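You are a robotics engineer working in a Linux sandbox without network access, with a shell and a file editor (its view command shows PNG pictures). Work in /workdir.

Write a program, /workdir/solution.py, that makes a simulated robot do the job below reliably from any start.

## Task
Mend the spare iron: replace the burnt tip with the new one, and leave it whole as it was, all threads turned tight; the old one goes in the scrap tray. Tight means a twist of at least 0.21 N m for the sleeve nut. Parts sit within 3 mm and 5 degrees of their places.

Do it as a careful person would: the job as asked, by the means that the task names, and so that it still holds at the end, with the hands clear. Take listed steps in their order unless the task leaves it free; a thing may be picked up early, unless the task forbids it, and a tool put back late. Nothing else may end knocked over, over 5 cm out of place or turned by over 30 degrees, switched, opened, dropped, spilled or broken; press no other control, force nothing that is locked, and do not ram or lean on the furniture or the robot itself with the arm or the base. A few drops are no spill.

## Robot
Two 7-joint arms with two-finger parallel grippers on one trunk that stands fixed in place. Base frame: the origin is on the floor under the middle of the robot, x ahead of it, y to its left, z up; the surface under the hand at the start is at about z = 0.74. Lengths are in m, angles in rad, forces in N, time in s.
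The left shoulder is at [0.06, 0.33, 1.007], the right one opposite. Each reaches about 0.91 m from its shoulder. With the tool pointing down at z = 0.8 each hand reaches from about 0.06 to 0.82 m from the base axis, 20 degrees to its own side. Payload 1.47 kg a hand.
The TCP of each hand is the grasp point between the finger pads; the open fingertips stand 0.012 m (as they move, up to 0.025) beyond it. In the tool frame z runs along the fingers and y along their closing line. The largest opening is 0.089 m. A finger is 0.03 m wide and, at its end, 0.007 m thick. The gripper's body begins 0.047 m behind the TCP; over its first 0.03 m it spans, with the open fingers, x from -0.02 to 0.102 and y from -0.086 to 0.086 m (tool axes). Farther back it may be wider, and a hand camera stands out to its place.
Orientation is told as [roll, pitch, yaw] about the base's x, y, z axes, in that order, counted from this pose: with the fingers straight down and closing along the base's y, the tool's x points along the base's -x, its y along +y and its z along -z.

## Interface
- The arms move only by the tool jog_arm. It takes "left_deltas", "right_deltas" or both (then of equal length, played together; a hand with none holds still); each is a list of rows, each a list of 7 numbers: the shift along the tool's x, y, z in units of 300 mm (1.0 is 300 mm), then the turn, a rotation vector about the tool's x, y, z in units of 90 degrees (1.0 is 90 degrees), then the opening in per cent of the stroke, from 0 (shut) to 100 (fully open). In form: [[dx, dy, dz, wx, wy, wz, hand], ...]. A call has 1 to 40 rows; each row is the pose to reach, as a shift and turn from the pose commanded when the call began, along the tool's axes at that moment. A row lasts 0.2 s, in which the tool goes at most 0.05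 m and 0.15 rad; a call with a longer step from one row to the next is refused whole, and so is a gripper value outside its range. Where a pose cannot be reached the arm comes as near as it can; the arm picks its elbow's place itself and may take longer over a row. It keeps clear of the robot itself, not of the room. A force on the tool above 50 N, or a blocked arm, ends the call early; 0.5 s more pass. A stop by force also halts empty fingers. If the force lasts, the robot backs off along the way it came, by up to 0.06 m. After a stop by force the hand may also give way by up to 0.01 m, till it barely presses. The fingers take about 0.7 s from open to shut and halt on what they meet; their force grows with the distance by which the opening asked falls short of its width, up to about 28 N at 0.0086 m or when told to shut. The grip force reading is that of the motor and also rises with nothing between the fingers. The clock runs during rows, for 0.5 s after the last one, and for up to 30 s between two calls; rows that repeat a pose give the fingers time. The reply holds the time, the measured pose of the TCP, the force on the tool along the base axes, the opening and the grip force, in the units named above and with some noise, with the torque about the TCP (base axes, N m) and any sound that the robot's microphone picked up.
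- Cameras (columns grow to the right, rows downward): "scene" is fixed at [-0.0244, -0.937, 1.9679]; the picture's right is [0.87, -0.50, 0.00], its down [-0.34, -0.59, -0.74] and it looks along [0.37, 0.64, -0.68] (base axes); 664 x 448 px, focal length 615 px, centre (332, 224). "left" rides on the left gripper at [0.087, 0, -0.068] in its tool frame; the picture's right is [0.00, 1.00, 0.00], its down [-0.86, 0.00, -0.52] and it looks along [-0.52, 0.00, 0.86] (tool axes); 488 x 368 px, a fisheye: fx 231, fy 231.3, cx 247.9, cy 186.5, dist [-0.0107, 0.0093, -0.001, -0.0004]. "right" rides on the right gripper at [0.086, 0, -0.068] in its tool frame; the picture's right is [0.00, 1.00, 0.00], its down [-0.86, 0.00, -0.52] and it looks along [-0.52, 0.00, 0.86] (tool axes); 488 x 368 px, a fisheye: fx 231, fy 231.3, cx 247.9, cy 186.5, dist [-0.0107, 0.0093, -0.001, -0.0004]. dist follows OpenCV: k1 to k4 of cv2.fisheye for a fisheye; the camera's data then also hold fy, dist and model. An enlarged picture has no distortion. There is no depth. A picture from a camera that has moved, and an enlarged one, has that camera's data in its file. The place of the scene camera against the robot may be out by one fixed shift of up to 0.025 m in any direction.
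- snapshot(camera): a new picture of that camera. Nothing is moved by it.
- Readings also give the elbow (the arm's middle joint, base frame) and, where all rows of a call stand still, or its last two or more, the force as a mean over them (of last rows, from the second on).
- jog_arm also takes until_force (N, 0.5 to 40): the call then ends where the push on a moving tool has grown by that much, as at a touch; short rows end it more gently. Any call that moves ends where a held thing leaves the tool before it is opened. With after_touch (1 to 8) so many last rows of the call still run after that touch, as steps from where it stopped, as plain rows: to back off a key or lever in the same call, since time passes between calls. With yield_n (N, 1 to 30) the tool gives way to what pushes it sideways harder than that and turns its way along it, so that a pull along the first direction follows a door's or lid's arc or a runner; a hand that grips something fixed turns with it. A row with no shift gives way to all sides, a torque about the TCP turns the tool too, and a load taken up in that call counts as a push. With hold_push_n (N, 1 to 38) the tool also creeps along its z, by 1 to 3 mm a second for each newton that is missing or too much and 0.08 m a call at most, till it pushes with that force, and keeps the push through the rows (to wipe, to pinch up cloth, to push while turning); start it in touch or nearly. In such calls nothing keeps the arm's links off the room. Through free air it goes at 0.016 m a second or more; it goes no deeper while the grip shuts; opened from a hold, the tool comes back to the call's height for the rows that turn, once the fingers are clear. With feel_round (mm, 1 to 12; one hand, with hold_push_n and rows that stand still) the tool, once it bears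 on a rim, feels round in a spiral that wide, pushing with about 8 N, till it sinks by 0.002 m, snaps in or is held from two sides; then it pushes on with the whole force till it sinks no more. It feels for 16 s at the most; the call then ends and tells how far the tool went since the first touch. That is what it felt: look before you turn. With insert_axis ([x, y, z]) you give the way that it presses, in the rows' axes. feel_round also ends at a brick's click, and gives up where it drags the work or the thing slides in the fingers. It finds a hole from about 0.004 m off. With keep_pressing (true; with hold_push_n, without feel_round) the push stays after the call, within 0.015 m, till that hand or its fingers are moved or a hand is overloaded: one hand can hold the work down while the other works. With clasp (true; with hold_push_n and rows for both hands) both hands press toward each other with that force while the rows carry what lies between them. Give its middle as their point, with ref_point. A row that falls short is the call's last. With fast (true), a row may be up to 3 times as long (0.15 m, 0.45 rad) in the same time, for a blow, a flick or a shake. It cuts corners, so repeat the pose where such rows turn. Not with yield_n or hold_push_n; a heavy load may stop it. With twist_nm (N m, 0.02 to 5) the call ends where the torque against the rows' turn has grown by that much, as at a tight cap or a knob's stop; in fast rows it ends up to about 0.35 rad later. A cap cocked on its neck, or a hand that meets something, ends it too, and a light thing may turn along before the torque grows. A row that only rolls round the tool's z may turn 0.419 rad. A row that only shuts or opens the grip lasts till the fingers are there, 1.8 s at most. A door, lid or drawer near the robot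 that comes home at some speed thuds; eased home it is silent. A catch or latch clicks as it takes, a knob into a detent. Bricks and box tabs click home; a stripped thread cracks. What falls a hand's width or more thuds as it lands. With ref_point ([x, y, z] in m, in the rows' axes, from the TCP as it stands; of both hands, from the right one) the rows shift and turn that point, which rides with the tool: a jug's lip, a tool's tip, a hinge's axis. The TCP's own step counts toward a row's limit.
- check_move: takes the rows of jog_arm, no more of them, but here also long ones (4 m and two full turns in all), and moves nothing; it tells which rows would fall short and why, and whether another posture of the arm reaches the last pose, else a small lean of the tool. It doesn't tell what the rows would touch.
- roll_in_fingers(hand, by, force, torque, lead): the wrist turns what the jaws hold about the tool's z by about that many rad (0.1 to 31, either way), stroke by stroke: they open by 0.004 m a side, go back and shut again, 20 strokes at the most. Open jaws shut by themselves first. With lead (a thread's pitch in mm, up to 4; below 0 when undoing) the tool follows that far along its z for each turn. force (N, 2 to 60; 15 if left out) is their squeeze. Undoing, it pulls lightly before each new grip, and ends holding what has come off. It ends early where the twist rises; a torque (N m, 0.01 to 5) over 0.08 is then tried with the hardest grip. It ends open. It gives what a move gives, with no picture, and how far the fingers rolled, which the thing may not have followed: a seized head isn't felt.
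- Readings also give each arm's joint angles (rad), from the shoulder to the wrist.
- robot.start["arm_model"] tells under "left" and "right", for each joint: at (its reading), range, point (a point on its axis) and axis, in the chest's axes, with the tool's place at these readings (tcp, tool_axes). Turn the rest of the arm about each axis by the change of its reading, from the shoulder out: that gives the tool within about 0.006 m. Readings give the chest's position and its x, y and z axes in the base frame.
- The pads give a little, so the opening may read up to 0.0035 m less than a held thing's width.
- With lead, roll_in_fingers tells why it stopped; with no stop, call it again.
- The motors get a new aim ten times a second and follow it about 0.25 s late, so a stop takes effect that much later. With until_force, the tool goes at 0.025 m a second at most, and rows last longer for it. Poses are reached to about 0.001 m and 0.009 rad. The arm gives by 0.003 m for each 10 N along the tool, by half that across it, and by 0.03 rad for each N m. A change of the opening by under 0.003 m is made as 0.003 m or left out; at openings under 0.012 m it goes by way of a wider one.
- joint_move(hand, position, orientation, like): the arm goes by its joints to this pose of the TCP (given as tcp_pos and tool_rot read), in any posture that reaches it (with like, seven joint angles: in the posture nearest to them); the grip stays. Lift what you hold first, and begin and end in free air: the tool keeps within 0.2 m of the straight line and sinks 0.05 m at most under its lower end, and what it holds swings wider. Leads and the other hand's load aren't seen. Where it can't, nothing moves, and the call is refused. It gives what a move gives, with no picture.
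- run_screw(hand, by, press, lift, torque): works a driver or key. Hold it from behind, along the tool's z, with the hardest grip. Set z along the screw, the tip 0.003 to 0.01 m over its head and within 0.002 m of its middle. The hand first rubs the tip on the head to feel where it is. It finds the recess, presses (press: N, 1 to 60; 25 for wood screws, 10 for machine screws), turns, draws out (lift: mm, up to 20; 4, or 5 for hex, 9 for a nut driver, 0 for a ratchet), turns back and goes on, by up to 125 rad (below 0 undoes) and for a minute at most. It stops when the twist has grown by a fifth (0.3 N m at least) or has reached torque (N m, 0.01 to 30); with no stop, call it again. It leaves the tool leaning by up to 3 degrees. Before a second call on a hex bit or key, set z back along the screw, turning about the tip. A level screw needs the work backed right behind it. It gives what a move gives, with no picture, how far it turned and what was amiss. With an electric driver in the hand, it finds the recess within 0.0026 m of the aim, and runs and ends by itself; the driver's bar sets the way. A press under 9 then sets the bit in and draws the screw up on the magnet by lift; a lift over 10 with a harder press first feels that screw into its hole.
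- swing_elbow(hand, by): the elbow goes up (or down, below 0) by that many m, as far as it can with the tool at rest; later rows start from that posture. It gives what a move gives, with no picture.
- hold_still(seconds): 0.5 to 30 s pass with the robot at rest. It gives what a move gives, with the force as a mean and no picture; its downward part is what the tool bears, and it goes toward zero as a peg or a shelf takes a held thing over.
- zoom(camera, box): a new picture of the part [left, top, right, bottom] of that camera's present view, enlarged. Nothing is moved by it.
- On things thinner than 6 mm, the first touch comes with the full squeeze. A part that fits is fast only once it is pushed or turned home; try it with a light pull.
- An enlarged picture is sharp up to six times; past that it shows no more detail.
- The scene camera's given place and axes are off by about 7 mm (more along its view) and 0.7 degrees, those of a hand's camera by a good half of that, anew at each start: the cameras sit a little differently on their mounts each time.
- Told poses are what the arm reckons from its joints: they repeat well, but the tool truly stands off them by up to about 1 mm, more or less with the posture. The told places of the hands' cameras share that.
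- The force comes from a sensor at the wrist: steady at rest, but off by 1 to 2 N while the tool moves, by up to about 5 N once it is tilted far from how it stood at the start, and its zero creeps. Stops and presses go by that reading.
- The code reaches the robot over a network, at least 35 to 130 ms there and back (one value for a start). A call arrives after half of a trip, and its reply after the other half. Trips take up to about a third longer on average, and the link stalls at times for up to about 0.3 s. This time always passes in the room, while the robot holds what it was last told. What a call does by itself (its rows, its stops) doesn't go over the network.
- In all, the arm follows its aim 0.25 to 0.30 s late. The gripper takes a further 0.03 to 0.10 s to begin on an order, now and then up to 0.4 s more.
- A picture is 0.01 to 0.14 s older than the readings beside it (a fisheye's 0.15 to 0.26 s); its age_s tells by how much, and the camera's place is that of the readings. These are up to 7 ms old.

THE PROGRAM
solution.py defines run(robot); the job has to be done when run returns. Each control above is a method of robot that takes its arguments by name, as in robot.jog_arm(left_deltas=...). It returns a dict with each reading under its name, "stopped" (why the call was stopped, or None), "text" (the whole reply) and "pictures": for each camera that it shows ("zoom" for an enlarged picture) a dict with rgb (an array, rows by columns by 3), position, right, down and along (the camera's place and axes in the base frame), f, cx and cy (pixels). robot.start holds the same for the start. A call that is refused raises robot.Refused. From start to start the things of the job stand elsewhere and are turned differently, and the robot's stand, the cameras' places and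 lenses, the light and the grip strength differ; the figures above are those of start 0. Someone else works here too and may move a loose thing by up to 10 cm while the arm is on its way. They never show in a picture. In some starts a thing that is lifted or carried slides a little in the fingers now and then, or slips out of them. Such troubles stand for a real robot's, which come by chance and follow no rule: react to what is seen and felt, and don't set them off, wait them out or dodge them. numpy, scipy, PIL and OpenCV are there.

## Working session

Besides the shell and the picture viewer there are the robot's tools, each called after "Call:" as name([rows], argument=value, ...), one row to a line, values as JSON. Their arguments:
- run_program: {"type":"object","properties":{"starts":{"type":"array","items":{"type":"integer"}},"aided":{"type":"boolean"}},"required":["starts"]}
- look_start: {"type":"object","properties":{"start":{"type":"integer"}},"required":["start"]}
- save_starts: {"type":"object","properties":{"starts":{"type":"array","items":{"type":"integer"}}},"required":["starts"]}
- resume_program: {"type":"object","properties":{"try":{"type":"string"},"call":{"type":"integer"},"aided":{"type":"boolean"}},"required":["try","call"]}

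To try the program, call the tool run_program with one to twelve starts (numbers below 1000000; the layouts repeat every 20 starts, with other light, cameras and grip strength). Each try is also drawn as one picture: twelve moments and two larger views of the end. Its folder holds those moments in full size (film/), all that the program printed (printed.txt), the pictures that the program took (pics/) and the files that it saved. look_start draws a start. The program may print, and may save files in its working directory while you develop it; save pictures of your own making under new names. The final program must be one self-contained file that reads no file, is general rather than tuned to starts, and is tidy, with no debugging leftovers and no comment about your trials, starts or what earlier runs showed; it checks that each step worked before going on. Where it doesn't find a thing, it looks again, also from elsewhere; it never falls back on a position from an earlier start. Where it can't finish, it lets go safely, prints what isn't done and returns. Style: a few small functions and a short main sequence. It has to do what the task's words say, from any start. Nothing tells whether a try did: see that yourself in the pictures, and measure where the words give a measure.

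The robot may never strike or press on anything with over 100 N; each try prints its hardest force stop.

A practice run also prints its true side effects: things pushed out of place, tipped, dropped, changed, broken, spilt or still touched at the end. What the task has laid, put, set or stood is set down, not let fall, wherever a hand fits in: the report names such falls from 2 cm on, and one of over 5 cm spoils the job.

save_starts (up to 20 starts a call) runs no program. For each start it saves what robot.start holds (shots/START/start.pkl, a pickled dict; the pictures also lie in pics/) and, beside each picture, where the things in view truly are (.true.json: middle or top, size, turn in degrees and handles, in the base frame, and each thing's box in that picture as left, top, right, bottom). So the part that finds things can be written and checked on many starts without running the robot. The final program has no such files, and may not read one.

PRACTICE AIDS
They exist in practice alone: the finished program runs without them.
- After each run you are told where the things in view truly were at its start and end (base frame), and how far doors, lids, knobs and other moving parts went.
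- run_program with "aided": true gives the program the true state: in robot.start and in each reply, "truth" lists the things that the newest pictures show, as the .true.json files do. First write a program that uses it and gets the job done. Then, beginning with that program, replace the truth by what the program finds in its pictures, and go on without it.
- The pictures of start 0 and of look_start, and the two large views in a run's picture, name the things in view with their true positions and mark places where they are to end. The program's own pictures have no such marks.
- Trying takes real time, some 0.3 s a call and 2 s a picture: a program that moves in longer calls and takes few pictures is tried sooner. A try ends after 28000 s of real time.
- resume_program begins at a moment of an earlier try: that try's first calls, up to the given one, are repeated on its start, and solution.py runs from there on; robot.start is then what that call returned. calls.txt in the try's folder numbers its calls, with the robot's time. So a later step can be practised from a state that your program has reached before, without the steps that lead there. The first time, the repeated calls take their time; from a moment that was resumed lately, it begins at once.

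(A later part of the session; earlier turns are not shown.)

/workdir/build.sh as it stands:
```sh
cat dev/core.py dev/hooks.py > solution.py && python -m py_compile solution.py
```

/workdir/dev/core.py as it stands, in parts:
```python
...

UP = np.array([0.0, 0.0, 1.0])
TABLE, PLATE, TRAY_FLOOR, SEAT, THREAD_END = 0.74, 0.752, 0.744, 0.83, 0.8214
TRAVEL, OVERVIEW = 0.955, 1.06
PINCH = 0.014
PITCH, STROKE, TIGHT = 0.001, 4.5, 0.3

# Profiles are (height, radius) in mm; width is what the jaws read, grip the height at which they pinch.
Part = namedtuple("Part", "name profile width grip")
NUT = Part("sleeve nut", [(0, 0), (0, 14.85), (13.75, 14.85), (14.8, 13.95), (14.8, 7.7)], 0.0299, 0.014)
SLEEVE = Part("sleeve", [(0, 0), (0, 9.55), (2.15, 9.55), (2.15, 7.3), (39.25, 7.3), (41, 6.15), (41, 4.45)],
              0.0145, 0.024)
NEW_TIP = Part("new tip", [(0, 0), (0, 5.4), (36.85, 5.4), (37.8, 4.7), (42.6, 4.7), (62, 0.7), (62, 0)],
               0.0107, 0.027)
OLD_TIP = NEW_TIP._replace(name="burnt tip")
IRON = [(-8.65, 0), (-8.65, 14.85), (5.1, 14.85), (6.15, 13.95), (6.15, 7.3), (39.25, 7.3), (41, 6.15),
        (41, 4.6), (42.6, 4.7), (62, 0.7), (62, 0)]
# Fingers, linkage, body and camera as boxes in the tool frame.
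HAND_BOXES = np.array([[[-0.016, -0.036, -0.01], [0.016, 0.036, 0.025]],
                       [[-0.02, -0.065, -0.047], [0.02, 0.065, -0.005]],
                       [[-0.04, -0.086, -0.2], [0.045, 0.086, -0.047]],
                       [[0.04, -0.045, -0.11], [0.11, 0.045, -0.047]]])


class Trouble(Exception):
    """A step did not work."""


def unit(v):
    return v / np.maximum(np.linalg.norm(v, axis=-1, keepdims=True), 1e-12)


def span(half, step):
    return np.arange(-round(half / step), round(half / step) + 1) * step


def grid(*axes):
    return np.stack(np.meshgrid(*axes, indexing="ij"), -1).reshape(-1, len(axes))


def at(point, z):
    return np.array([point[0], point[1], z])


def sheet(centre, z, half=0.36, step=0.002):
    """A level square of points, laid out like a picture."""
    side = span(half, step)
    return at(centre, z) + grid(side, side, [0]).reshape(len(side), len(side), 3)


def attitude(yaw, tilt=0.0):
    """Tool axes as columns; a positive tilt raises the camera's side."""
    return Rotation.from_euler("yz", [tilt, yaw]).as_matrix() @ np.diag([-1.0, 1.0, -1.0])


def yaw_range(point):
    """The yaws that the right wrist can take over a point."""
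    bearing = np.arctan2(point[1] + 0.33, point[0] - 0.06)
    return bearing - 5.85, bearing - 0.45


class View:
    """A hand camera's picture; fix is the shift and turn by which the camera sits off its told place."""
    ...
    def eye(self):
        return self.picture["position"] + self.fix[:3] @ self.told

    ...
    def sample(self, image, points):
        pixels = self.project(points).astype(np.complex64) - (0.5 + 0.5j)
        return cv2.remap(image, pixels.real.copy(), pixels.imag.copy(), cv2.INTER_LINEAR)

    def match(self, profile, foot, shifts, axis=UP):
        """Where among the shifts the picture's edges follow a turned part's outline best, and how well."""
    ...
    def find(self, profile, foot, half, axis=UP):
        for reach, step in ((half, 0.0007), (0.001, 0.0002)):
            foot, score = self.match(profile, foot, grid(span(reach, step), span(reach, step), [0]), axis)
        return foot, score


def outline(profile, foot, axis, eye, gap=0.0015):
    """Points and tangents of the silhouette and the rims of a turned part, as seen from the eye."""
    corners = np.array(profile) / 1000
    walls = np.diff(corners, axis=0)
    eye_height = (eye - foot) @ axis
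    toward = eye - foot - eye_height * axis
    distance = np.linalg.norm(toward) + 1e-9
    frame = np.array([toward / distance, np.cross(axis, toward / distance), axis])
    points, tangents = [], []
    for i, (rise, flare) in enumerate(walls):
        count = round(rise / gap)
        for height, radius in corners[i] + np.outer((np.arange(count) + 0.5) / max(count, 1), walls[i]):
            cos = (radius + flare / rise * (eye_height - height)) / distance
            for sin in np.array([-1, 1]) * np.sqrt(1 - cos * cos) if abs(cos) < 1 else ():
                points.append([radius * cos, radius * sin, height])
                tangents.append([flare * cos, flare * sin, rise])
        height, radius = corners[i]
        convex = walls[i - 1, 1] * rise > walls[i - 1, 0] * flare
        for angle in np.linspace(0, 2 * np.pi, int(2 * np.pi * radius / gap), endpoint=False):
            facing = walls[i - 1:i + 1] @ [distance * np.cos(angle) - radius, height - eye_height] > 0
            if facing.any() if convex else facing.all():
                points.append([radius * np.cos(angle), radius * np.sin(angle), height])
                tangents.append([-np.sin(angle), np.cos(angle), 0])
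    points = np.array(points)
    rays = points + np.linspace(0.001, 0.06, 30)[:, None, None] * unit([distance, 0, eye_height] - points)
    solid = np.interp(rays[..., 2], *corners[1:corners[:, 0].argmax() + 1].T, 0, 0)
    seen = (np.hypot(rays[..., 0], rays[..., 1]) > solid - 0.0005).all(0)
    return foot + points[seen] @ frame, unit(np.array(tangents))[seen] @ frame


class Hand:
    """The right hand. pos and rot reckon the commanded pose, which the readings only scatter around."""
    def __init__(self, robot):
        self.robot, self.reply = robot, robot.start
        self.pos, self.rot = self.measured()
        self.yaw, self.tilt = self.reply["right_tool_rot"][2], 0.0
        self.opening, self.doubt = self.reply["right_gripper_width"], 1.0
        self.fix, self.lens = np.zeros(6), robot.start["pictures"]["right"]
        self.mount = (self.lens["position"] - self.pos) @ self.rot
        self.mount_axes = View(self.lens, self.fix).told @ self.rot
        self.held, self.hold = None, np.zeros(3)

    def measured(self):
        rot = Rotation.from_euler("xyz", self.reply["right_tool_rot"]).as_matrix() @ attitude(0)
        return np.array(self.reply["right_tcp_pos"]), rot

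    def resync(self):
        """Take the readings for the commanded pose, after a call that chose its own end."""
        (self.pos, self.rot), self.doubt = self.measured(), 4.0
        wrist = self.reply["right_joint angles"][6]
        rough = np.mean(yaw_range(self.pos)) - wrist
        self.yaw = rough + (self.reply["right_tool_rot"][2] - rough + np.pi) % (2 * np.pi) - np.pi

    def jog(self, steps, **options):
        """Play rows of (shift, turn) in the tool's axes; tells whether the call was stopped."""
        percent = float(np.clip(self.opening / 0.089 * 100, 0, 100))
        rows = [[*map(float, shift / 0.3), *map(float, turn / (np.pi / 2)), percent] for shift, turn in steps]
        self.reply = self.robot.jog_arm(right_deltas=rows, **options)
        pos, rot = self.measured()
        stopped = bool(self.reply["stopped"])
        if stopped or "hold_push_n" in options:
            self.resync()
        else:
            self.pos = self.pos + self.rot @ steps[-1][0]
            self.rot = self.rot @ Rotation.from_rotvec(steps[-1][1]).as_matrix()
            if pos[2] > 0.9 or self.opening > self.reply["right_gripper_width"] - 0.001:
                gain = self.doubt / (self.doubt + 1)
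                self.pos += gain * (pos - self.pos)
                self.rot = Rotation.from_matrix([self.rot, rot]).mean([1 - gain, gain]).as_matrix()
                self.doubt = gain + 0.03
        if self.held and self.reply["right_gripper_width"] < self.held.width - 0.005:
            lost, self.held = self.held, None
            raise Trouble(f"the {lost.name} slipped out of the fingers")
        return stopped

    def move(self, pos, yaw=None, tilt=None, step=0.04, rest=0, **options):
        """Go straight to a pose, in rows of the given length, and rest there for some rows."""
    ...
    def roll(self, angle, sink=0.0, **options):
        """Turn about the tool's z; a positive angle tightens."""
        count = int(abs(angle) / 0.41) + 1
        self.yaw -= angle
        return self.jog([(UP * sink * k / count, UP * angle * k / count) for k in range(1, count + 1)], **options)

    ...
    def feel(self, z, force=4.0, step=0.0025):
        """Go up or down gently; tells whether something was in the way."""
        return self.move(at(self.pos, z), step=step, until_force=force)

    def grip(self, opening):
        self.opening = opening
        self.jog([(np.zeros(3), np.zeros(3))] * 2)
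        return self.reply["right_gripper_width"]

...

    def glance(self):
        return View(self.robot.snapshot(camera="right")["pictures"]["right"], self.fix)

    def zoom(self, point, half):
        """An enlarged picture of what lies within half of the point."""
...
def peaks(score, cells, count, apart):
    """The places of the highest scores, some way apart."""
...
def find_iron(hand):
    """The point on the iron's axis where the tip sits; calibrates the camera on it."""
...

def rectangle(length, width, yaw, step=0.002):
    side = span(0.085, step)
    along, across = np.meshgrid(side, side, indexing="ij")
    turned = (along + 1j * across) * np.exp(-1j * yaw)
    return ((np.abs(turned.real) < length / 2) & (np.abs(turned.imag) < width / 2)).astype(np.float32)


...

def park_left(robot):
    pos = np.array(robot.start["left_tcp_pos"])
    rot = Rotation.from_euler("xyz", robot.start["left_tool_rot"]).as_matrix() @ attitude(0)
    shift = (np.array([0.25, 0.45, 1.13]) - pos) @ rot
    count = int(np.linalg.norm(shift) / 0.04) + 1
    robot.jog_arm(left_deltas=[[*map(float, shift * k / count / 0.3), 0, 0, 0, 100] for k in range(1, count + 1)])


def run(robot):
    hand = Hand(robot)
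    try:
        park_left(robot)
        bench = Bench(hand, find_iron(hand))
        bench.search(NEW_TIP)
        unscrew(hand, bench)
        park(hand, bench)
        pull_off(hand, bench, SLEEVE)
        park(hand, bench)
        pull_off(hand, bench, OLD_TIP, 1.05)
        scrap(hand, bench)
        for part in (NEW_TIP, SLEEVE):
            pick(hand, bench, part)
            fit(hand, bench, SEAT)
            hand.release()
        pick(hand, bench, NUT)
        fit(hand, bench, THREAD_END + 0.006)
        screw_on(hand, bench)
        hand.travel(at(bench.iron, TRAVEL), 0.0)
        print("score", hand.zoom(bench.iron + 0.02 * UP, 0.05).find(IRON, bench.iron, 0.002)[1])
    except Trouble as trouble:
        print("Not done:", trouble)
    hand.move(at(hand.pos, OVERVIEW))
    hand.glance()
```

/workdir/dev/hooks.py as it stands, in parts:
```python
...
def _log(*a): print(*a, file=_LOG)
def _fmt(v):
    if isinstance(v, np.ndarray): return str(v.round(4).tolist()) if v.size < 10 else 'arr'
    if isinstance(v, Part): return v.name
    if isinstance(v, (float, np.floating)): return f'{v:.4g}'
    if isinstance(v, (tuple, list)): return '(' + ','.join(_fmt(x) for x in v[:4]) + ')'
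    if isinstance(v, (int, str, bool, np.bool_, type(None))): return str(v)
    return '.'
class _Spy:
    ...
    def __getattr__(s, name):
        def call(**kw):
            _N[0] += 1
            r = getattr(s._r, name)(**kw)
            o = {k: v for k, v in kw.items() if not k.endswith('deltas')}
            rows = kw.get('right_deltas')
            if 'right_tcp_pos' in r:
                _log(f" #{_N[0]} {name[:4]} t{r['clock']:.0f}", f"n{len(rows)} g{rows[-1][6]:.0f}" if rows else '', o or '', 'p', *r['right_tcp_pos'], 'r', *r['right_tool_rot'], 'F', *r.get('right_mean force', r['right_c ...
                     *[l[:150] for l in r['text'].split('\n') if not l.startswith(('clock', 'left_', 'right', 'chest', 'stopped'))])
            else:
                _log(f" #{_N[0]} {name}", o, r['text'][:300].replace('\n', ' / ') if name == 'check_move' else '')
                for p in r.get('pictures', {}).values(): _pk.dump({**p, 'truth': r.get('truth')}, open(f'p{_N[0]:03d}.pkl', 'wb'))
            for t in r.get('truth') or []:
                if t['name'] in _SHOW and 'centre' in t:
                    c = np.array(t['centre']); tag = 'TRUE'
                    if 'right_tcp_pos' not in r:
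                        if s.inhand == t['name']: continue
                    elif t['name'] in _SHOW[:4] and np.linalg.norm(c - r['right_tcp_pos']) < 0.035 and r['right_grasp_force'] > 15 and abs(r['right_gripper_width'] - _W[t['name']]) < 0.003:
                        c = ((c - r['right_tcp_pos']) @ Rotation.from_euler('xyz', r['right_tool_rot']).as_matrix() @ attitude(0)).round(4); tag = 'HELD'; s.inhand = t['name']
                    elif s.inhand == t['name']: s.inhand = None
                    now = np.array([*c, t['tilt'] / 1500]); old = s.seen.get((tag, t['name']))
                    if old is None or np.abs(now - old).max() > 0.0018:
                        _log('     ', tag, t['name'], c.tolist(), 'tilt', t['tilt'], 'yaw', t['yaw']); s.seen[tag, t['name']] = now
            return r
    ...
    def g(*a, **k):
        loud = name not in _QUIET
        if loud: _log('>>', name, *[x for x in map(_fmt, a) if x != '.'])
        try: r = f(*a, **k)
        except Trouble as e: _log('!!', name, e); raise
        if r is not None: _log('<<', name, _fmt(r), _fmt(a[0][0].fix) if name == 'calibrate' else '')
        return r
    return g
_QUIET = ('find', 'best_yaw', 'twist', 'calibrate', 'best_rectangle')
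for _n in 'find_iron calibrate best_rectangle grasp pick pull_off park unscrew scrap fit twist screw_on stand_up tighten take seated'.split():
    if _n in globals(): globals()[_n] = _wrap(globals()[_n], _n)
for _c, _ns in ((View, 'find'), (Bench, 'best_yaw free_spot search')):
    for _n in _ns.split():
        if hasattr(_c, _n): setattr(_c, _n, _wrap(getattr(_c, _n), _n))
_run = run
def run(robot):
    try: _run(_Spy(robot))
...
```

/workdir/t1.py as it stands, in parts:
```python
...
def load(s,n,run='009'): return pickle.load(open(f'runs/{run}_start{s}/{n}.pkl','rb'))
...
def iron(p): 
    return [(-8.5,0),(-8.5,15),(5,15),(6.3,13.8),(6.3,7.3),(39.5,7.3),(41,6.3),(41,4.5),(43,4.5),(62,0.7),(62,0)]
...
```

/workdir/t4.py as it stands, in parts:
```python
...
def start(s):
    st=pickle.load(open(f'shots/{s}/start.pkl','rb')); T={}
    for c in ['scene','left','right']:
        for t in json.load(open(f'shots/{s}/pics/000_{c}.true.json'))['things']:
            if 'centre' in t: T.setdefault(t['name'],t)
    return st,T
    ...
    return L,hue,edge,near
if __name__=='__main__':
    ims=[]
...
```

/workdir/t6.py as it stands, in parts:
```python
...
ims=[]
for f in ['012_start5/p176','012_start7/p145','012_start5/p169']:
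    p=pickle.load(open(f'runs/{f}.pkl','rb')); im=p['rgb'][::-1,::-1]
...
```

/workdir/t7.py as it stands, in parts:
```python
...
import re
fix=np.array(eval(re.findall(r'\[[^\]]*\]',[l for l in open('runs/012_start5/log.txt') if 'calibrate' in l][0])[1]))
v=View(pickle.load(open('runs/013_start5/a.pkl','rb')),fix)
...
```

View /workdir/v.png

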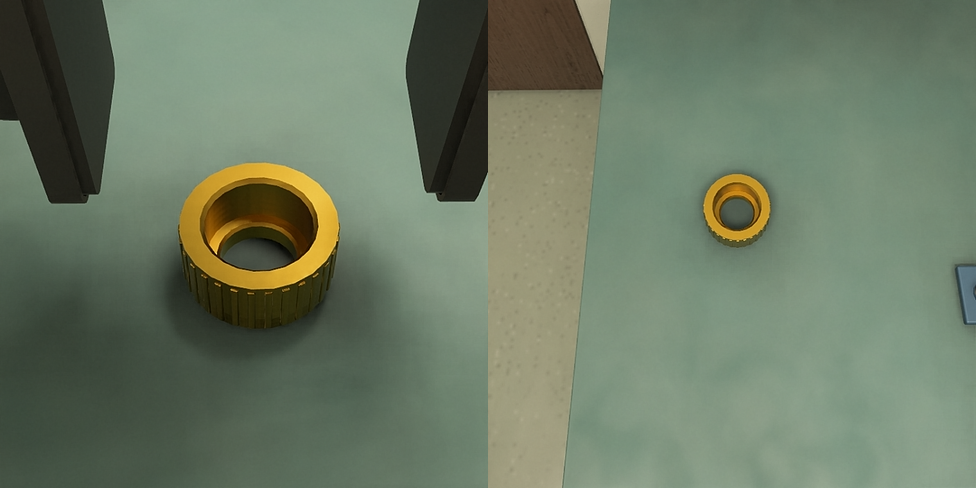

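```bash
cd /workdir; cp dev/core.py dev/core_v1.py; python - <<'E'
s=open('dev/core.py').read()
# ---- head
a=s.index('UP = np.array'); b=s.index('class Trouble')
s=s[:a]+'''UP = np.array([0.0, 0.0, 1.0])
TABLE, TRAY_FLOOR, PLATE, TRAY_RIM, BLOCK = 0.74, 0.744, 0.752, 0.766, 0.775
SEAT, THREAD_END, THREAD_START = 0.83, 0.8214, 0.8275
TRAVEL, OVERVIEW, SHOULDER = 0.955, 1.06, np.array([0.06, -0.33])
FINGER, PINCH = 0.0245, 0.014
PITCH, STROKE, TORQUE = 0.001, 4.5, 0.3
LOW_TILT, HIGH_TILT = -np.pi / 6, np.pi / 3
CELL = 0.002

# A profile is (height, radius) in mm. width is what the jaws read, grip the height at which they pinch,
# seat the height of the foot on the iron, sag the slope of the axis when the part lies on its side.
Part = namedtuple("Part", "name profile width length grip seat sag")
NUT = Part("sleeve nut", ((3, 10.3), (0, 10.3), (0, 14.85), (13.75, 14.85), (14.8, 13.95), (14.8, 7.7), (11, 7.7)),
           0.0299, 0.0148, 0.014, THREAD_START, 0.0)
SLEEVE = Part("sleeve", ((0, 0), (0, 9.55), (2.15, 9.55), (2.15, 7.3), (39.25, 7.3), (41, 6.15), (41, 4.45)),
              0.0145, 0.041, 0.024, SEAT, -0.06)
NEW_TIP = Part("new tip", ((0, 0), (0, 5.4), (36.85, 5.4), (37.8, 4.7), (42.6, 4.7), (62, 0.7), (62, 0)),
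               0.0107, 0.062, 0.027, SEAT, 0.0)
OLD_TIP = NEW_TIP._replace(name="burnt tip")
IRON = ((-8.65, 0), (-8.65, 14.85), (5.1, 14.85), (6.15, 13.95), (6.15, 7.3), (39.25, 7.3), (41, 6.15),
        (41, 4.6), (42.6, 4.7), (62, 0.7), (62, 0))

# A pose of the hand, with the width of what it pinches there.
Grip = namedtuple("Grip", "tcp yaw tilt width")
# Linkage, body, camera and wrist as boxes in the tool frame.
HAND_BOXES = [[[-0.02, -0.065, -0.047], [0.02, 0.065, -0.005]], [[-0.04, -0.086, -0.2], [0.045, 0.086, -0.047]],
              [[0.04, -0.045, -0.11], [0.105, 0.045, -0.047]], [[-0.12, -0.07, -0.3], [0.045, 0.07, -0.2]]]


'''+s[b:]
s=s.replace('''def sheet(centre, z, half=0.36, step=0.002):
    """A level square of points, laid out like a picture."""
    side = span(half, step)''','''def sheet(centre, z):
    """A level square of points, laid out like a picture."""
    side = span(0.36, CELL)''')
s=s.replace("    bearing = np.arctan2(point[1] + 0.33, point[0] - 0.06)","    bearing = np.arctan2(*(point[:2] - SHOULDER)[::-1])")
s=s.replace('''        for angle in np.linspace(0, 2 * np.pi, int(2 * np.pi * radius / gap), endpoint=False):''','''        for angle in np.linspace(0, 2 * np.pi, int(2 * np.pi * radius / gap) if i else 0, endpoint=False):''')
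s=s.replace("        self.held, self.hold = None, np.zeros(3)\n","        self.held, self.hold, self.width = None, None, 0.0\n")
s=s.replace('''< self.held.width - 0.005:''','''< self.width / 2:''')
a=s.index('    def grip(self, opening):'); b=s.index('    def glance(self):')
s=s[:a]+'''    def touch_down(self, z):
        """Come down till something bears, at about the given height; tells how far above it that was."""
        if self.feel(z + 0.012, step=0.005) or self.feel(z - 0.008, 3.0, 0.0015):
            return self.pos[2] - z
        raise Trouble("the hand met nothing to bear on")

    def grip(self, opening):
        self.opening = opening
        self.jog([(np.zeros(3), np.zeros(3))] * 2)
        return self.reply["right_gripper_width"]

    def release(self):
        self.held = None
        self.grip(self.width + 0.014)
        self.feel(self.pos[2] + 0.05, 6.0, 0.005)

    def reaches(self, grip):
        shift = (grip.tcp - self.pos) @ self.rot / 0.3
        rolled = UP * (self.yaw - grip.yaw) / (np.pi / 2)
        turn = Rotation.from_matrix(self.rot.T @ attitude(grip.yaw, grip.tilt)).as_rotvec() / (np.pi / 2)
        rows = [[0, 0, 0, *map(float, rolled), 50], [*map(float, shift), *map(float, turn), 50]]
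        return "fall short" not in self.robot.check_move(right_deltas=rows)["text"]

'''+s[b:]
a=s.index('def rectangle(')
s=s[:a]+'''def find_plate(grey, allowed, cells):
    """The three pegs of the stand, the grey rectangle that lies alone on the mat."""
    side = span(0.08, CELL)
    found = []
    for yaw in np.arange(0, np.pi, 0.06):
        turned = (side[:, None] + 1j * side) * np.exp(-1j * yaw)
        beyond = np.maximum(np.abs(turned.real) - 0.06, np.abs(turned.imag) - 0.023)
        core, rim = beyond < 0, (beyond >= 0) & (beyond < 0.01)
        score = (cv2.filter2D((grey & allowed).astype(np.float32), -1, core / core.sum())
                 - cv2.filter2D(grey.astype(np.float32), -1, rim / rim.sum()))
        found.append((score.max(), cells.reshape(-1, 3)[score.argmax()], np.array([np.cos(yaw), np.sin(yaw), 0])))
    score, middle, along = max(found, key=lambda item: item[0])
    return [middle + along * peg for peg in (-0.04, 0, 0.04)] if score > 0.4 else []


def depth_below(part, axis):
    """How far a part reaches below its middle."""
    return part.length / 2 * abs(axis[2]) + part.width / 2 * np.hypot(*axis[:2])


def identify(view, part, point):
    """The foot and axis with which a part rests near a point, upright, upside down or lying, and the score."""
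    def fits(axes, middle, surface, half, step):
        shifts = grid(span(half, step), span(half, step), [0])
        for axis in axes:
            foot = at(middle, surface + depth_below(part, axis)) - axis * part.length / 2
            foot, score = view.match(part.profile, foot, shifts, axis)
            yield foot, axis, score - (surface - TABLE) * 3

    def lying(headings):
        return [unit(np.array([np.cos(heading), np.sin(heading), part.sag])) for heading in headings]

    found = []
    rough = sorted(fits(lying(np.arange(0, 2 * np.pi, 0.07)), point, TABLE, 0.016, 0.0012), key=lambda fit: -fit[2])
    for foot, axis, _ in rough[:4] + list(fits([UP, -UP], point, TABLE, 0.016, 0.0008)):
        axes = [axis] if abs(axis[2]) > 0.9 else lying(np.arctan2(axis[1], axis[0]) + span(0.04, 0.02))
        middle = foot + axis * part.length / 2
        for surface in (TABLE, TRAY_FLOOR, PLATE):
            nearer = middle + (view.eye - middle) * (surface - TABLE) / (view.eye[2] - middle[2])
            found += fits(axes, nearer, surface, 0.002, 0.0004)
    return max(found, key=lambda fit: fit[2])


class Bench:
    """What is known of the bench: the iron, the bare mat, what is in the hand's way, and the loose parts."""

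    def __init__(self, hand, iron):
        self.hand, self.iron, self.cells = hand, iron, sheet(iron, TABLE)
        self.range = np.linalg.norm(self.cells - at(iron, TABLE), axis=-1)
        self.places, self.failed, self.first_sights = {}, [], []
        self.floor, low = self.range < 0.2, self.range < 0.06
        for side in (0.06, -0.12):
            self.first_sights.append((side, self.overview(side)))
            low |= self.bare | ndimage.binary_dilation(self.red, iterations=4)
        self.floor = ndimage.binary_fill_holes(ndimage.binary_closing(np.pad(low, 8, "edge"), iterations=6))[8:-8, 8:-8]
        tall = ~self.floor & (np.linalg.norm(self.cells[..., :2], axis=-1) > np.linalg.norm(iron[:2]))
        self.tall = self.columns(tall, 5, (TABLE + 0.01, TABLE + 0.04, TABLE + 0.075, TABLE + 0.11))

    def columns(self, mask, every, heights):
        return np.concatenate([self.cells[::every, ::every][mask[::every, ::every]] + UP * (z - TABLE) for z in heights])

    def tint(self, view, z):
        """The hue at a height over the cells, counted from the mat's."""
        hue = cv2.GaussianBlur(view.sample(view.hue, sheet(self.iron, z)), (0, 0), 1.0)
        seen = view.sample(view.light, self.cells).mean(2) > 3
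        return hue - np.median(hue[self.floor & seen], 0)

    def look(self):
        """Take in the mat, the tray and the low things from where the hand is."""
        view = self.view = self.hand.glance()
        self.bare = np.linalg.norm(self.tint(view, TABLE), axis=-1) < 0.065
        self.room = ndimage.distance_transform_edt(ndimage.binary_closing(self.bare)) * CELL
        tint = self.tint(view, TRAY_RIM - 0.004)
        self.red = ndimage.binary_closing(tint[..., 0] - tint[..., 1:].max(-1) > 0.6, iterations=5)
        self.red = ndimage.binary_opening(ndimage.binary_fill_holes(self.red), iterations=6)
        labels, count = ndimage.label(self.red)
        self.tray = None
        for k in range(count):
            middle, size, _ = cv2.minAreaRect(self.cells[labels == k + 1, :2].astype(np.float32))
            if np.abs(np.sort(size) - [0.086, 0.122]).max() < 0.018:
                self.tray = at(middle, TRAY_FLOOR)
        low = ndimage.binary_erosion(self.floor & ~self.bare) & ~ndimage.binary_dilation(self.red, iterations=5)
        rim = self.red & ~ndimage.binary_erosion(self.red, iterations=3)
        self.clutter = np.concatenate([self.columns(low, 3, [PLATE]), self.columns(rim, 2, [PLATE, TRAY_RIM]),
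                                       self.columns(low & (self.range < 0.05), 3, [BLOCK])])
        return view

    def overview(self, side):
        self.hand.travel(at(self.iron + [0, side, 0], OVERVIEW), 0.0)
        return self.look()

    def cell(self, point):
        return tuple(np.clip(np.round((point - self.cells[0, 0])[:2] / CELL).astype(int), 0, len(self.cells) - 1))

    def obstacles(self, target=None):
        """Balls (x, y, z, radius, weight) of all that the hand should keep off."""
        clutter = self.clutter
        if target in self.places:
            foot, axis = self.places[target]
            spine = foot + np.outer(np.linspace(0, target.length, 12), axis)
            spine += (spine - self.view.eye) * ((spine[:, 2] - TABLE) / (self.view.eye[2] - spine[:, 2]))[:, None]
            apart = np.linalg.norm(clutter[:, None, :2] - spine[:, :2], axis=-1).min(1)
            clutter = clutter[apart > target.width / 2 + 0.005]
        balls = [[*at(self.iron, z), 0.015, 30] for z in np.arange(0.78, 0.885, 0.012)]
        balls += [[*(foot + axis * height), part.width / 2, 30] for part, (foot, axis) in self.places.items()
                  if part != target for height in np.linspace(0.005, part.length - 0.005, 5)]
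        points = np.concatenate([clutter, self.tall])
        return np.concatenate([balls, np.c_[points, np.zeros(len(points)), np.ones(len(points))]])

    def changes(self, before, view):
        """The middles of the small patches that look different from what they did."""
        cells = sheet(self.iron, TABLE + 0.007)
        change = cv2.GaussianBlur(view.sample(view.light, cells) - before.sample(before.light, cells), (0, 0), 1.2)
        changed = np.linalg.norm(change - np.median(change[self.floor], 0), axis=-1) > 0.16
        changed = ndimage.binary_closing(ndimage.binary_opening(changed), iterations=3)
        labels, count = ndimage.label(changed & ndimage.binary_dilation(self.floor, iterations=15))
        patches = [cells[labels == k + 1] for k in range(count)]
        return [patch.mean(0) for patch in patches if 20 < len(patch) < 900]

    def on_stand(self):
        """The foot of the new tip if it stands on one of the stand's pegs."""
        tint = np.linalg.norm(self.tint(self.view, PLATE), axis=-1)
        pegs = find_plate((tint > 0.065) & (tint < 0.25), self.floor, sheet(self.iron, PLATE))
        if not pegs:
            return None
        self.hand.travel(at(pegs[1], TRAVEL), 0.0)
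        view = self.hand.zoom(pegs[1] + 0.02 * UP, 0.08)
        foot, score = max((view.find(NEW_TIP.profile, peg, 0.01) for peg in pegs), key=lambda fit: fit[1])
        return foot if score > 0.33 else None

    def search(self, part):
        """Look over the bench for a loose part and remember how it rests."""
        last = self.places.pop(part, [self.hand.pos])[0]
        found = [(None, None, 0.33)]
        for side, before in sorted(self.first_sights, key=lambda sight: abs(self.iron[1] + sight[0] - last[1])):
            view = self.overview(side)
            if part is NEW_TIP:
                found.append((self.on_stand(), UP, 1))
                if found[-1][0] is not None:
                    break
                found.pop()
                view = self.overview(side)
            for point in sorted(self.changes(before, view), key=lambda point: np.linalg.norm((point - last)[:2]))[:8]:
                close = self.hand.zoom(point, 0.09)
                foot, axis, score = identify(close, part, point)
                if part.width != NEW_TIP.width or self.is_burnt(close, foot, axis) == (part is OLD_TIP):
                    found.append((foot, axis, score))
                if found[-1][2] > 0.5:
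                    break
            if found[-1][2] > 0.5:
                break
        foot, axis, _ = max(found, key=lambda fit: fit[2])
        if foot is None:
            raise Trouble(f"the {part.name} was not found")
        self.places[part] = foot, axis

    def is_burnt(self, view, foot, axis):
        """Whether the tip at a place is much darker than what lies round it."""
        shank = foot + np.outer(np.linspace(0.003, 0.035, 12), axis) + grid(*[span(0.002, 0.002)] * 2, [0])[:, None]
        return view.sample(view.light, shank).mean() - np.median(view.light.mean(2)) < -0.35

    def spots(self):
        """Places on the bare mat with room for the fingers, the roomiest and nearest to the iron first."""
        reach = np.linalg.norm(self.cells[..., :2] - SHOULDER, axis=-1)
        usable = self.floor & (reach < 0.67) & (reach > 0.3) & (self.room > 0.035)
        score = np.where(usable, np.minimum(self.room, 0.07) - 0.2 * self.range, -1)
        return [spot for spot in peaks(score, self.cells, 8, 0.035) if usable[self.cell(spot)]]


def risk(grip, balls):
    """How much of the hand comes too near to the obstacles."""
    finger = np.array([[-0.015, 0.002, -0.01], [0.015, 0.018, FINGER]]) + [0, grip.width / 2, 0]
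    boxes = np.array([finger, *HAND_BOXES])
    balls = balls[np.linalg.norm(balls[:, :3] - grip.tcp, axis=1) < (0.36 if grip.tilt > 0 else 0.18)]
    local = (balls[:, :3] - grip.tcp) @ attitude(grip.yaw, grip.tilt)
    local[:, 1] = np.abs(local[:, 1])
    gaps = np.linalg.norm(local[:, None] - np.clip(local[:, None], boxes[:, 0], boxes[:, 1]), axis=-1)
    nearness = np.maximum(1 - (gaps - balls[:, 3:4]) / [0.007, 0.015, 0.025, 0.02, 0.025], 0)
    return (nearness ** 2 * [3, 1, 1, 1, 1]).max(1, initial=0) @ balls[:, 4]


def yaws_over(point, count=28):
    return np.linspace(*yaw_range(point), count)


def finger_depth(tilt):
    """How far the fingers reach below the TCP."""
    return FINGER * np.cos(tilt) + 0.015 * abs(np.sin(tilt))


def headings(point, axis, quarter_turns):
    """The yaws in the wrist's range that put the camera on the axis's side, plus some quarter turns."""
    low, high = yaw_range(point)
    yaws = low + (np.arctan2(-axis[1], -axis[0]) + np.array(quarter_turns) * np.pi / 2 - low) % (2 * np.pi)
    return yaws[yaws < high + 0.2]


def turning_grips(part, foot, axis):
    """Grips from which a quarter turn brings a lying part upright, or one upside down onto its side."""
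    middle = foot + axis * part.length / 2
    z = middle[2] - depth_below(part, axis) + finger_depth(LOW_TILT)
    yaws, back = (yaws_over(foot, 10), part.width) if axis[2] < -0.9 else (headings(foot, axis, [0]), part.length)
    return [Grip(at(middle + attitude(yaw)[:, 0] * (0.027 - back / 2), z), yaw, LOW_TILT, part.width) for yaw in yaws]


def level_grips(part, foot, axis):
    """Grips with the fingers straight down, each with the cost of choosing it."""
    if axis[2] > 0.9:
        return [(Grip(foot + (part.grip + PINCH) * UP, yaw, 0.0, part.width), 0.3 * abs(yaw)) for yaw in yaws_over(foot)]
    middle = foot + axis * part.length / 2
    z = middle[2] - depth_below(part, axis) + FINGER
    if axis[2] < -0.9:
        return [(Grip(at(middle, z), yaw, 0.0, part.width), 4) for yaw in yaws_over(foot)]
    shank = foot + axis * min(part.length / 2, 0.022)
    ways = [(shank, [0, 2], part.width, 4), (middle, [1, 3], part.length, 12)]
    return [(Grip(at(centre + attitude(yaw)[:, 0] * off, z), yaw, 0.0, width), cost + 200 * abs(off))
            for centre, turns, width, cost in ways for yaw in headings(foot, axis, turns) for off in span(0.011, 0.0055)]


def choose(hand, options):
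    """The cheapest of (grip, cost, ...) that the arm reaches."""
    for option in sorted(options, key=lambda option: option[1])[:25]:
        if hand.reaches(option[0]):
            return option
    raise Trouble("the arm does not reach there")


def hover(hand, grip):
    hand.opening = grip.width + 0.018
    hand.travel(grip.tcp + 0.06 * UP, grip.yaw, grip.tilt)


def grasp(hand, part, grip, foot, axis=UP):
    """Come down round a part and shut the fingers on it; a fallen one is taken just off the ground."""
    if axis[2] > 0.9:
        blocked = hand.feel(grip.tcp[2], step=0.005)
    else:
        blocked = hand.touch_down(grip.tcp[2]) > 0.005
        hand.move(hand.pos + 0.0012 * UP)
    if blocked:
        raise Trouble(f"the fingers met something on their way to the {part.name}")
    pos, rot = hand.measured()
    hand.width = hand.grip(0)
    if not -0.003 < hand.width - grip.width < 0.005:
        hand.grip(grip.width + 0.018)
        raise Trouble(f"the fingers did not get the {part.name}")
    hand.held, hand.hold = part, ((foot + axis * part.length / 2 - pos) @ rot * [1, 0, 1], axis @ rot)


def pick(hand, bench, part, turn=0):
    """Take a loose part; the higher turn is, the sooner a fallen one is taken so that it can be turned up."""
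    if part not in bench.places or bench.places[part][1][2] < 0.9:
        bench.search(part)
    foot, axis = bench.places[part]
    balls = bench.obstacles(part)
    options = [(grip, cost * max(turn, 1)) for grip, cost in level_grips(part, foot, axis)]
    options += [(grip, 0) for grip in turning_grips(part, foot, axis) if turn and axis[2] < 0.9]
    grip, _ = choose(hand, [(grip, cost + risk(grip, balls) + 40 * sum(
        np.linalg.norm(grip.tcp - old.tcp) < 0.007 and abs(np.sin(grip.yaw - old.yaw)) < 0.3 for old in bench.failed))
        for grip, cost in options])
    hover(hand, grip)
    if axis[2] > 0.9:
        seen, score = hand.zoom(foot + 0.02 * UP, 0.045).find(part.profile, foot, 0.006)
        if score < 0.33:
            del bench.places[part]
            raise Trouble(f"the {part.name} is not where it was")
        foot, grip = seen, grip._replace(tcp=grip.tcp + seen - foot)
        hand.move(at(grip.tcp, hand.pos[2]))
    del bench.places[part]
    bench.failed.append(grip)
    grasp(hand, part, grip, foot, axis)
    bench.failed.pop()
    hand.feel(hand.pos[2] + 0.02, 12.0, 0.004)
    return axis[2] > 0.9


def placing(hand, spot, yaw, tilt):
    """The grip that sets the held part down on a spot, and its foot and axis there."""
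    offset, axis = (attitude(yaw, tilt) @ vector for vector in hand.hold)
    middle = spot + depth_below(hand.held, axis) * UP
    tcp = middle - offset
    tcp[2] = max(tcp[2], spot[2] + finger_depth(tilt))
    return Grip(tcp, yaw, tilt, hand.width), middle - axis * hand.held.length / 2, axis


def set_down(hand, bench, grip, foot, axis):
    hand.move(at(grip.tcp, hand.pos[2]))
    if hand.touch_down(grip.tcp[2]) > 0.018:
        raise Trouble(f"something is in the way where the {hand.held.name} should go")
    bench.places[hand.held] = foot, UP if axis[2] > 0.9 else axis
    hand.release()


def park(hand, bench):
    """Put the held part on the mat, turned up by a quarter turn if it was taken for that."""
    part, tilt = hand.held, HIGH_TILT if hand.hold[1][0] > 0.3 > hand.hold[1][1] and False else 0.0
    tilt = HIGH_TILT if hand.tilt < 0 else 0.0
    hand.travel(at(hand.pos, TRAVEL))
    bench.look()
    if not bench.spots():
        bench.overview(-0.05)
    balls, options = bench.obstacles(), []
    for rank, spot in enumerate(bench.spots()):
        for yaw in yaws_over(spot, 19):
            grip, foot, axis = placing(hand, spot, yaw, tilt)
            later = [0] if axis[2] > 0.9 else [risk(other, balls) for other in turning_grips(part, foot, axis)]
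            cost = risk(grip, balls) + min(later, default=99) + 0.4 * rank + 0.3 * abs(yaw - hand.yaw)
            options.append((grip, cost, foot, axis))
    grip, _, foot, axis = choose(hand, options)
    hand.travel(grip.tcp + 0.06 * UP, grip.yaw, grip.tilt)
    set_down(hand, bench, grip, foot, axis)


def lay_in_tray(hand, bench):
    """Lay the held part down in the tray, after a last look from just above it."""
    for side in (0.06, -0.12, 0.12, 0.0):
        if bench.tray is None:
            bench.overview(side)
            continue
        tray, balls = bench.tray, bench.obstacles()
        ways = [placing(hand, tray, yaw, 0.0) for yaw in yaws_over(tray)]
        grip, _, foot, axis = choose(hand, [(grip, risk(grip, balls) + 0.3 * abs(grip.yaw - hand.yaw), foot, axis)
                                            for grip, foot, axis in ways])
        hand.travel(grip.tcp + 0.11 * UP, grip.yaw)
        bench.look()
        if bench.tray is not None and np.linalg.norm(bench.tray - tray) < 0.015:
            grip, foot, axis = placing(hand, bench.tray, grip.yaw, 0.0)
            hand.move(grip.tcp + 0.06 * UP)
            return set_down(hand, bench, grip, foot, axis)
    raise Trouble("the tray was not found")


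def on_iron(hand, bench, part):
    """The foot of the part if it is on the iron, at whatever height."""
    if np.linalg.norm(hand.pos - at(bench.iron, TRAVEL)) > 0.005 or hand.tilt:
        hand.travel(at(bench.iron, TRAVEL))
    view = hand.zoom(bench.iron + 0.025 * UP, 0.065)
    low = THREAD_END if part is NUT else SEAT
    shifts = grid(span(0.0008, 0.0004), span(0.0008, 0.0004), np.arange(-0.0012, 0.036, 0.0004))
    foot, score = view.match(part.profile, at(bench.iron, low), shifts)
    return at(bench.iron, foot[2]) if score > 0.33 else None


def pull_off(hand, part, foot, tilt=0.0):
    """Draw a part off the iron."""
    yaw = np.mean(yaw_range(foot)) if tilt else np.clip(hand.yaw, *yaw_range(foot))
    grip = Grip(foot + part.grip * UP - PINCH * attitude(yaw, tilt)[:, 2], yaw, tilt, part.width)
    hover(hand, grip)
    grasp(hand, part, grip, foot)
    if hand.feel(hand.pos[2] + 0.07, 12.0, 0.004):
        hand.release()
        raise Trouble(f"the {part.name} does not come off")


def nut_grip(foot, yaw):
    return Grip(foot + (NUT.grip + PINCH) * UP, yaw, 0.0, NUT.width)


def unscrew(hand, foot):
    """Undo the nut stroke by stroke till a light pull takes it along, and lift it off."""
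    yaw, rise = yaw_range(foot)[1] - STROKE, STROKE / (2 * np.pi) * PITCH
    hover(hand, nut_grip(foot, yaw))
    for _ in range(16):
        grasp(hand, NUT, nut_grip(foot, yaw), foot)
        hand.roll(-STROKE, -rise)
        foot = at(foot, min(foot[2] + rise, max(foot[2], THREAD_START)))
        if foot[2] > THREAD_START - 0.002 and not hand.feel(hand.pos[2] + 0.006, 5.0, 0.001):
            if not hand.feel(hand.pos[2] + 0.07, 12.0, 0.004):
                return
            hand.feel(nut_grip(foot, yaw).tcp[2])
        hand.held = None
        hand.grip(NUT.width + 0.009)
        hand.move(at(foot, hand.pos[2]), yaw)
    raise Trouble("the nut does not come off")


def fit(hand, bench):
    """Lower the held part over the iron, feeling round where it catches, and let go once it is down."""
    part, yaw = hand.held, np.clip(hand.yaw, *yaw_range(bench.iron))
    tcp = at(bench.iron, part.seat + part.length / 2) - attitude(yaw) @ hand.hold[0]
    hand.travel(at(tcp, TRAVEL), yaw)
    hand.move(at(tcp, TRAVEL - 0.01), rest=1)
    for tolerance in (0.003, 0.003, 0.018, 0.018):
        hand.feel(tcp[2] - 0.004)
        if hand.pos[2] < tcp[2] + tolerance:
            return hand.release()
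        hand.jog([(np.zeros(3), np.zeros(3))] * 3, hold_push_n=6, feel_round=4)
    hand.feel(TRAVEL, 12.0, 0.005)
    raise Trouble(f"the {part.name} does not go on")


def tighten(hand):
    """Turn the nut home; it is tight when the full torque is met twice running."""
    for _ in range(2):
        hand.reply = hand.robot.roll_in_fingers(hand="right", by=2.0, force=30, torque=TORQUE, lead=PITCH * 1000)
        hand.resync()
        if "rose to the torque" not in (hand.reply["stopped"] or ""):
            return False
    return True


def screw_on(hand, foot):
    """Run the nut down with a light grip, then tighten it."""
    grip = nut_grip(foot, yaw_range(foot)[1])
    hover(hand, grip)
    grasp(hand, NUT, grip, foot)
    hand.held = None
    for _ in range(15):
        hand.grip(NUT.width - 0.004)
        if hand.roll(STROKE, STROKE / (2 * np.pi) * PITCH, twist_nm=0.12) and tighten(hand):
            return hand.release()
        hand.grip(NUT.width + 0.009)
        hand.move(at(foot, max(hand.pos[2], THREAD_END + NUT.grip + PINCH)), grip.yaw)
    raise Trouble("the nut does not get tight")


def take_off(hand, bench, part):
    foot = on_iron(hand, bench, part)
    if foot is None:
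        return True
    if part is NUT:
        unscrew(hand, foot)
    else:
        pull_off(hand, part, foot)
    park(hand, bench)


def scrap(hand, bench, part):
    foot = None if part in bench.places else on_iron(hand, bench, part)
    if foot is not None:
        pull_off(hand, part, foot, HIGH_TILT)
    else:
        bench.search(part)
        foot, axis = bench.places[part]
        if ndimage.binary_erosion(bench.red, iterations=2)[bench.cell(foot + axis * part.length / 2)]:
            return True
        pick(hand, bench, part)
    lay_in_tray(hand, bench)


def put_on(hand, bench, part):
    foot = on_iron(hand, bench, part)
    if foot is not None and foot[2] < part.seat + 0.002:
        return True
    if foot is not None:
        pull_off(hand, part, foot)
    else:
        for turn in range(1, 7):
            if pick(hand, bench, part, turn):
                break
            park(hand, bench)
        else:
            raise Trouble(f"the {part.name} does not stay upright")
    fit(hand, bench)


def fasten(hand, bench, part):
    if not put_on(hand, bench, part):
        return False
    screw_on(hand, on_iron(hand, bench, part))
    foot = on_iron(hand, bench, part)
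    if foot is not None and foot[2] > THREAD_END + 0.002:
        unscrew(hand, foot)
        fit(hand, bench)
        return False
    return foot is not None


def let_go(hand, bench):
    """Get the hand empty and up, with anything it holds put down on the mat."""
    try:
        hand.feel(max(hand.pos[2], min(hand.pos[2] + 0.08, TRAVEL)), 12.0, 0.005)
        if hand.held:
            park(hand, bench)
    except Trouble as trouble:
        print(trouble)


def insist(step, hand, bench, part):
    """Repeat a step till it sees that its work is done."""
    for _ in range(9):
        try:
            if step(hand, bench, part):
                return
        except Trouble as trouble:
            print(trouble)
            let_go(hand, bench)
    raise Trouble(f"{step.__name__.replace('_', ' ')} the {part.name}, and all after that")


'''+s[s.index('def park_left'):s.index('def run(robot)')]+'''def run(robot):
    hand = Hand(robot)
    try:
        park_left(robot)
        bench = Bench(hand, find_iron(hand))
        bench.search(NEW_TIP)
        for step, part in ((take_off, NUT), (take_off, SLEEVE), (scrap, OLD_TIP),
                           (put_on, NEW_TIP), (put_on, SLEEVE), (fasten, NUT)):
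            insist(step, hand, bench, part)
        print("The iron has its new tip and is tight.")
    except Trouble as trouble:
        print("Not done:", trouble)
    hand.move(at(hand.pos, OVERVIEW))
'''
s=s.replace("    part, tilt = hand.held, HIGH_TILT if hand.hold[1][0] > 0.3 > hand.hold[1][1] and False else 0.0\n    tilt = HIGH_TILT if hand.tilt < 0 else 0.0\n","    part, tilt = hand.held, HIGH_TILT if hand.tilt < 0 else 0.0\n")
open('dev/core.py','w').write(s)

s=open('dev/hooks.py').read()
s=s.replace("_QUIET = ('find', 'best_yaw', 'twist', 'calibrate', 'best_rectangle')","_QUIET = ('find', 'identify', 'calibrate', 'choose', 'is_burnt', 'changes', 'on_iron')")
s=s.replace("'find_iron calibrate best_rectangle grasp pick pull_off park unscrew scrap fit twist screw_on stand_up tighten take seated'","'find_iron calibrate identify choose pick pull_off park unscrew scrap fit screw_on tighten take_off put_on fasten on_iron lay_in_tray let_go'")
s=s.replace("(Bench, 'best_yaw free_spot search')","(Bench, 'search changes is_burnt')")
s=s.replace("r['text'][:300].replace('\\n', ' / ')","r['text'][:90].replace('\\n', ' / ')")
s=s.replace("_run = run\n",'''_match = View.match
def _m(self, profile, foot, shifts, axis=UP):
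    r = _match(self, profile, foot, shifts, axis)
    if len(shifts) > 2000 and np.ptp(shifts[:, 2]) > 0.03:
        low = shifts[shifts[:, 2] < 0.0013]
        _log('   ONIRON', len(profile), profile[1][1], _fmt(r), 'seatonly', _fmt(_match(self, profile, foot, low, axis)[1]))
    return r
View.match = _m
_burnt = Bench.is_burnt
def _b(self, view, foot, axis):
    shank = foot + np.outer(np.linspace(0.003, 0.035, 12), axis) + grid(*[span(0.002, 0.002)] * 2, [0])[:, None]
    _log('   SHADE', view.sample(view.light, shank).mean((0, 1)).round(2), np.median(view.light.mean(2)).round(2))
    return _burnt(self, view, foot, axis)
Bench.is_burnt = _b
_DROPS = int(_CFG)
_move = Hand.move
_left = {}
def _mv(self, pos, yaw=None, tilt=None, **k):
    if _DROPS and self.held and self.pos[2] > 0.94 and np.linalg.norm((pos - self.pos)[:2]) > 0.05 and _left.get(self.held.name, 0) < 1 and _RNG.random() < 0.6:
        _left[self.held.name] = 1
        f = _RNG.uniform(0.25, 1); _move(self, self.pos + (pos - self.pos) * f * [1, 1, 0])
        part, self.held = self.held, None
        self.grip(self.width + 0.012); _log('### DROPPED', part.name); self.grip(0); self.held = part; self.grip(0)
    return _move(self, pos, yaw, tilt, **k)
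Hand.move = _mv
_run = run
''').replace("def run(robot):\n    try:","def run(robot):\n    global _RNG; _RNG = np.random.default_rng(int(robot.start['pictures']['right']['rgb'].sum()))\n    try:")
open('dev/hooks.py','w').write(s)
open('build.sh','w').write('(cat dev/core.py; echo "_CFG=${1:-0}"; cat dev/hooks.py) > solution.py && python -m py_compile solution.py && python -m pyflakes dev/core.py 2>/dev/null\n')
E
sh build.sh 1; cat > t8.py <<'E'
import sys,pickle,glob,re,time; sys.path.insert(0,'dev')
from core import *
def getfix(run): 
    l=[l for l in open(f'runs/{run}/log.txt') if '<< calibrate' in l][0]; a=re.findall(r'\[[^\]]*\]',l); return np.array(eval(a[0])),np.array(eval(a[1]))
def pics(run,kind):
    return [int(re.match(r' #(\d+)',l)[1]) for l in open(f'runs/{run}/log.txt') if re.match(r' #\d+ '+kind,l)]
def P(run,n): return pickle.load(open(f'runs/{run}/p{n:03d}.pkl','rb'))
class FH:
    def __init__(s,run,seq): s.iron,s.fix=getfix(run); s.run=run; s.seq=list(seq); s.pos=at(s.iron,1.); s.yaw=0; s.tilt=0; s.held=None
    def travel(s,*a): pass
    def reaches(s,g): return True
    def glance(s): return View(P(s.run,s.seq.pop(0)),s.fix)
if __name__=='__main__':
    run='012_start7'; n=pics(run,'snap'); print(n)
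    h=FH(run,[n[2],n[3],n[4],n[-2]]); t=time.time(); b=Bench(h,h.iron); v=b.look(); print(b.tray,len(b.clutter),len(b.tall),b.spots()[:3],time.time()-t)
    b.places[NEW_TIP]=(np.array([.3205,-.1497,.752]),UP); balls=b.obstacles(NEW_TIP)
    t=time.time(); print(choose(h,[(g,c+risk(g,balls)) for g,c in level_grips(NEW_TIP,*b.places[NEW_TIP])]),time.time()-t)
    ax=unit(np.array([1,1.,0])); print(turning_grips(NEW_TIP,np.array([.4,-.2,.7454]),ax),len(level_grips(NEW_TIP,np.array([.4,-.2,.7454]),ax)))
    print(b.changes(b.first_sights[0][1],b.first_sights[0][1]))
    v=View(pickle.load(open('runs/013_start5/b.pkl','rb')),getfix('012_start5')[1]); t=time.time()
    for p in (NUT,SLEEVE,NEW_TIP): print(identify(v,p,np.array([.495,.19,.747])),time.time()-t)
    print(b.is_burnt(v,np.array([.495,.19,.747]),ax))
    h.held=NEW_TIP; h.width=.0107; g=turning_grips(NEW_TIP,np.array([.4,-.2,.7454]),ax)[0]; R=attitude(g.yaw,g.tilt); h.hold=((np.array([.4,-.2,.7454])+ax*.031-g.tcp)@R,ax@R); print(placing(h,np.array([.4,-.1,.74]),-2.5,HIGH_TILT))
E
python t8.py
```

```text
[3, 5, 22, 24, 26, 90, 107, 125, 145]
[0.41889995 0.07329999 0.744     ] 1333 7048 [array([ 0.5199, -0.1627,  0.74  ]), array([ 0.4539, -0.1887,  0.74  ]), array([ 0.4899, -0.1847,  0.74  ])] 0.4330112934112549
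(Grip(tcp=array([ 0.3205, -0.1497,  0.793 ]), yaw=np.float64(-0.044575115999982984), tilt=0.0, width=0.0107), np.float64(0.013372534799994895)) 0.01831531524658203
[Grip(tcp=array([ 0.41909188, -0.18090812,  0.76876762]), yaw=np.float64(-2.356194490192345), tilt=-0.5235987755982988, width=0.0107)] 15
[]
(array([0.48950496, 0.19521508, 0.7588    ]), array([-0., -0., -1.]), np.float32(0.68987614)) 1.5603749752044678
(array([0.47985674, 0.19567858, 0.793     ]), array([-0., -0., -1.]), np.float32(0.48356795)) 2.7072958946228027
(array([0.479 , 0.1948, 0.802 ]), array([-0., -0., -1.]), np.float32(0.3221026)) 3.6581809520721436
False
(Grip(tcp=array([ 0.38127918, -0.11398487,  0.767     ]), yaw=-2.5, tilt=1.0471975511965976, width=0.0107), array([ 0.4 , -0.1 ,  0.74]), array([2.43561918e-16, 5.75419801e-17, 1.00000000e+00]))
```

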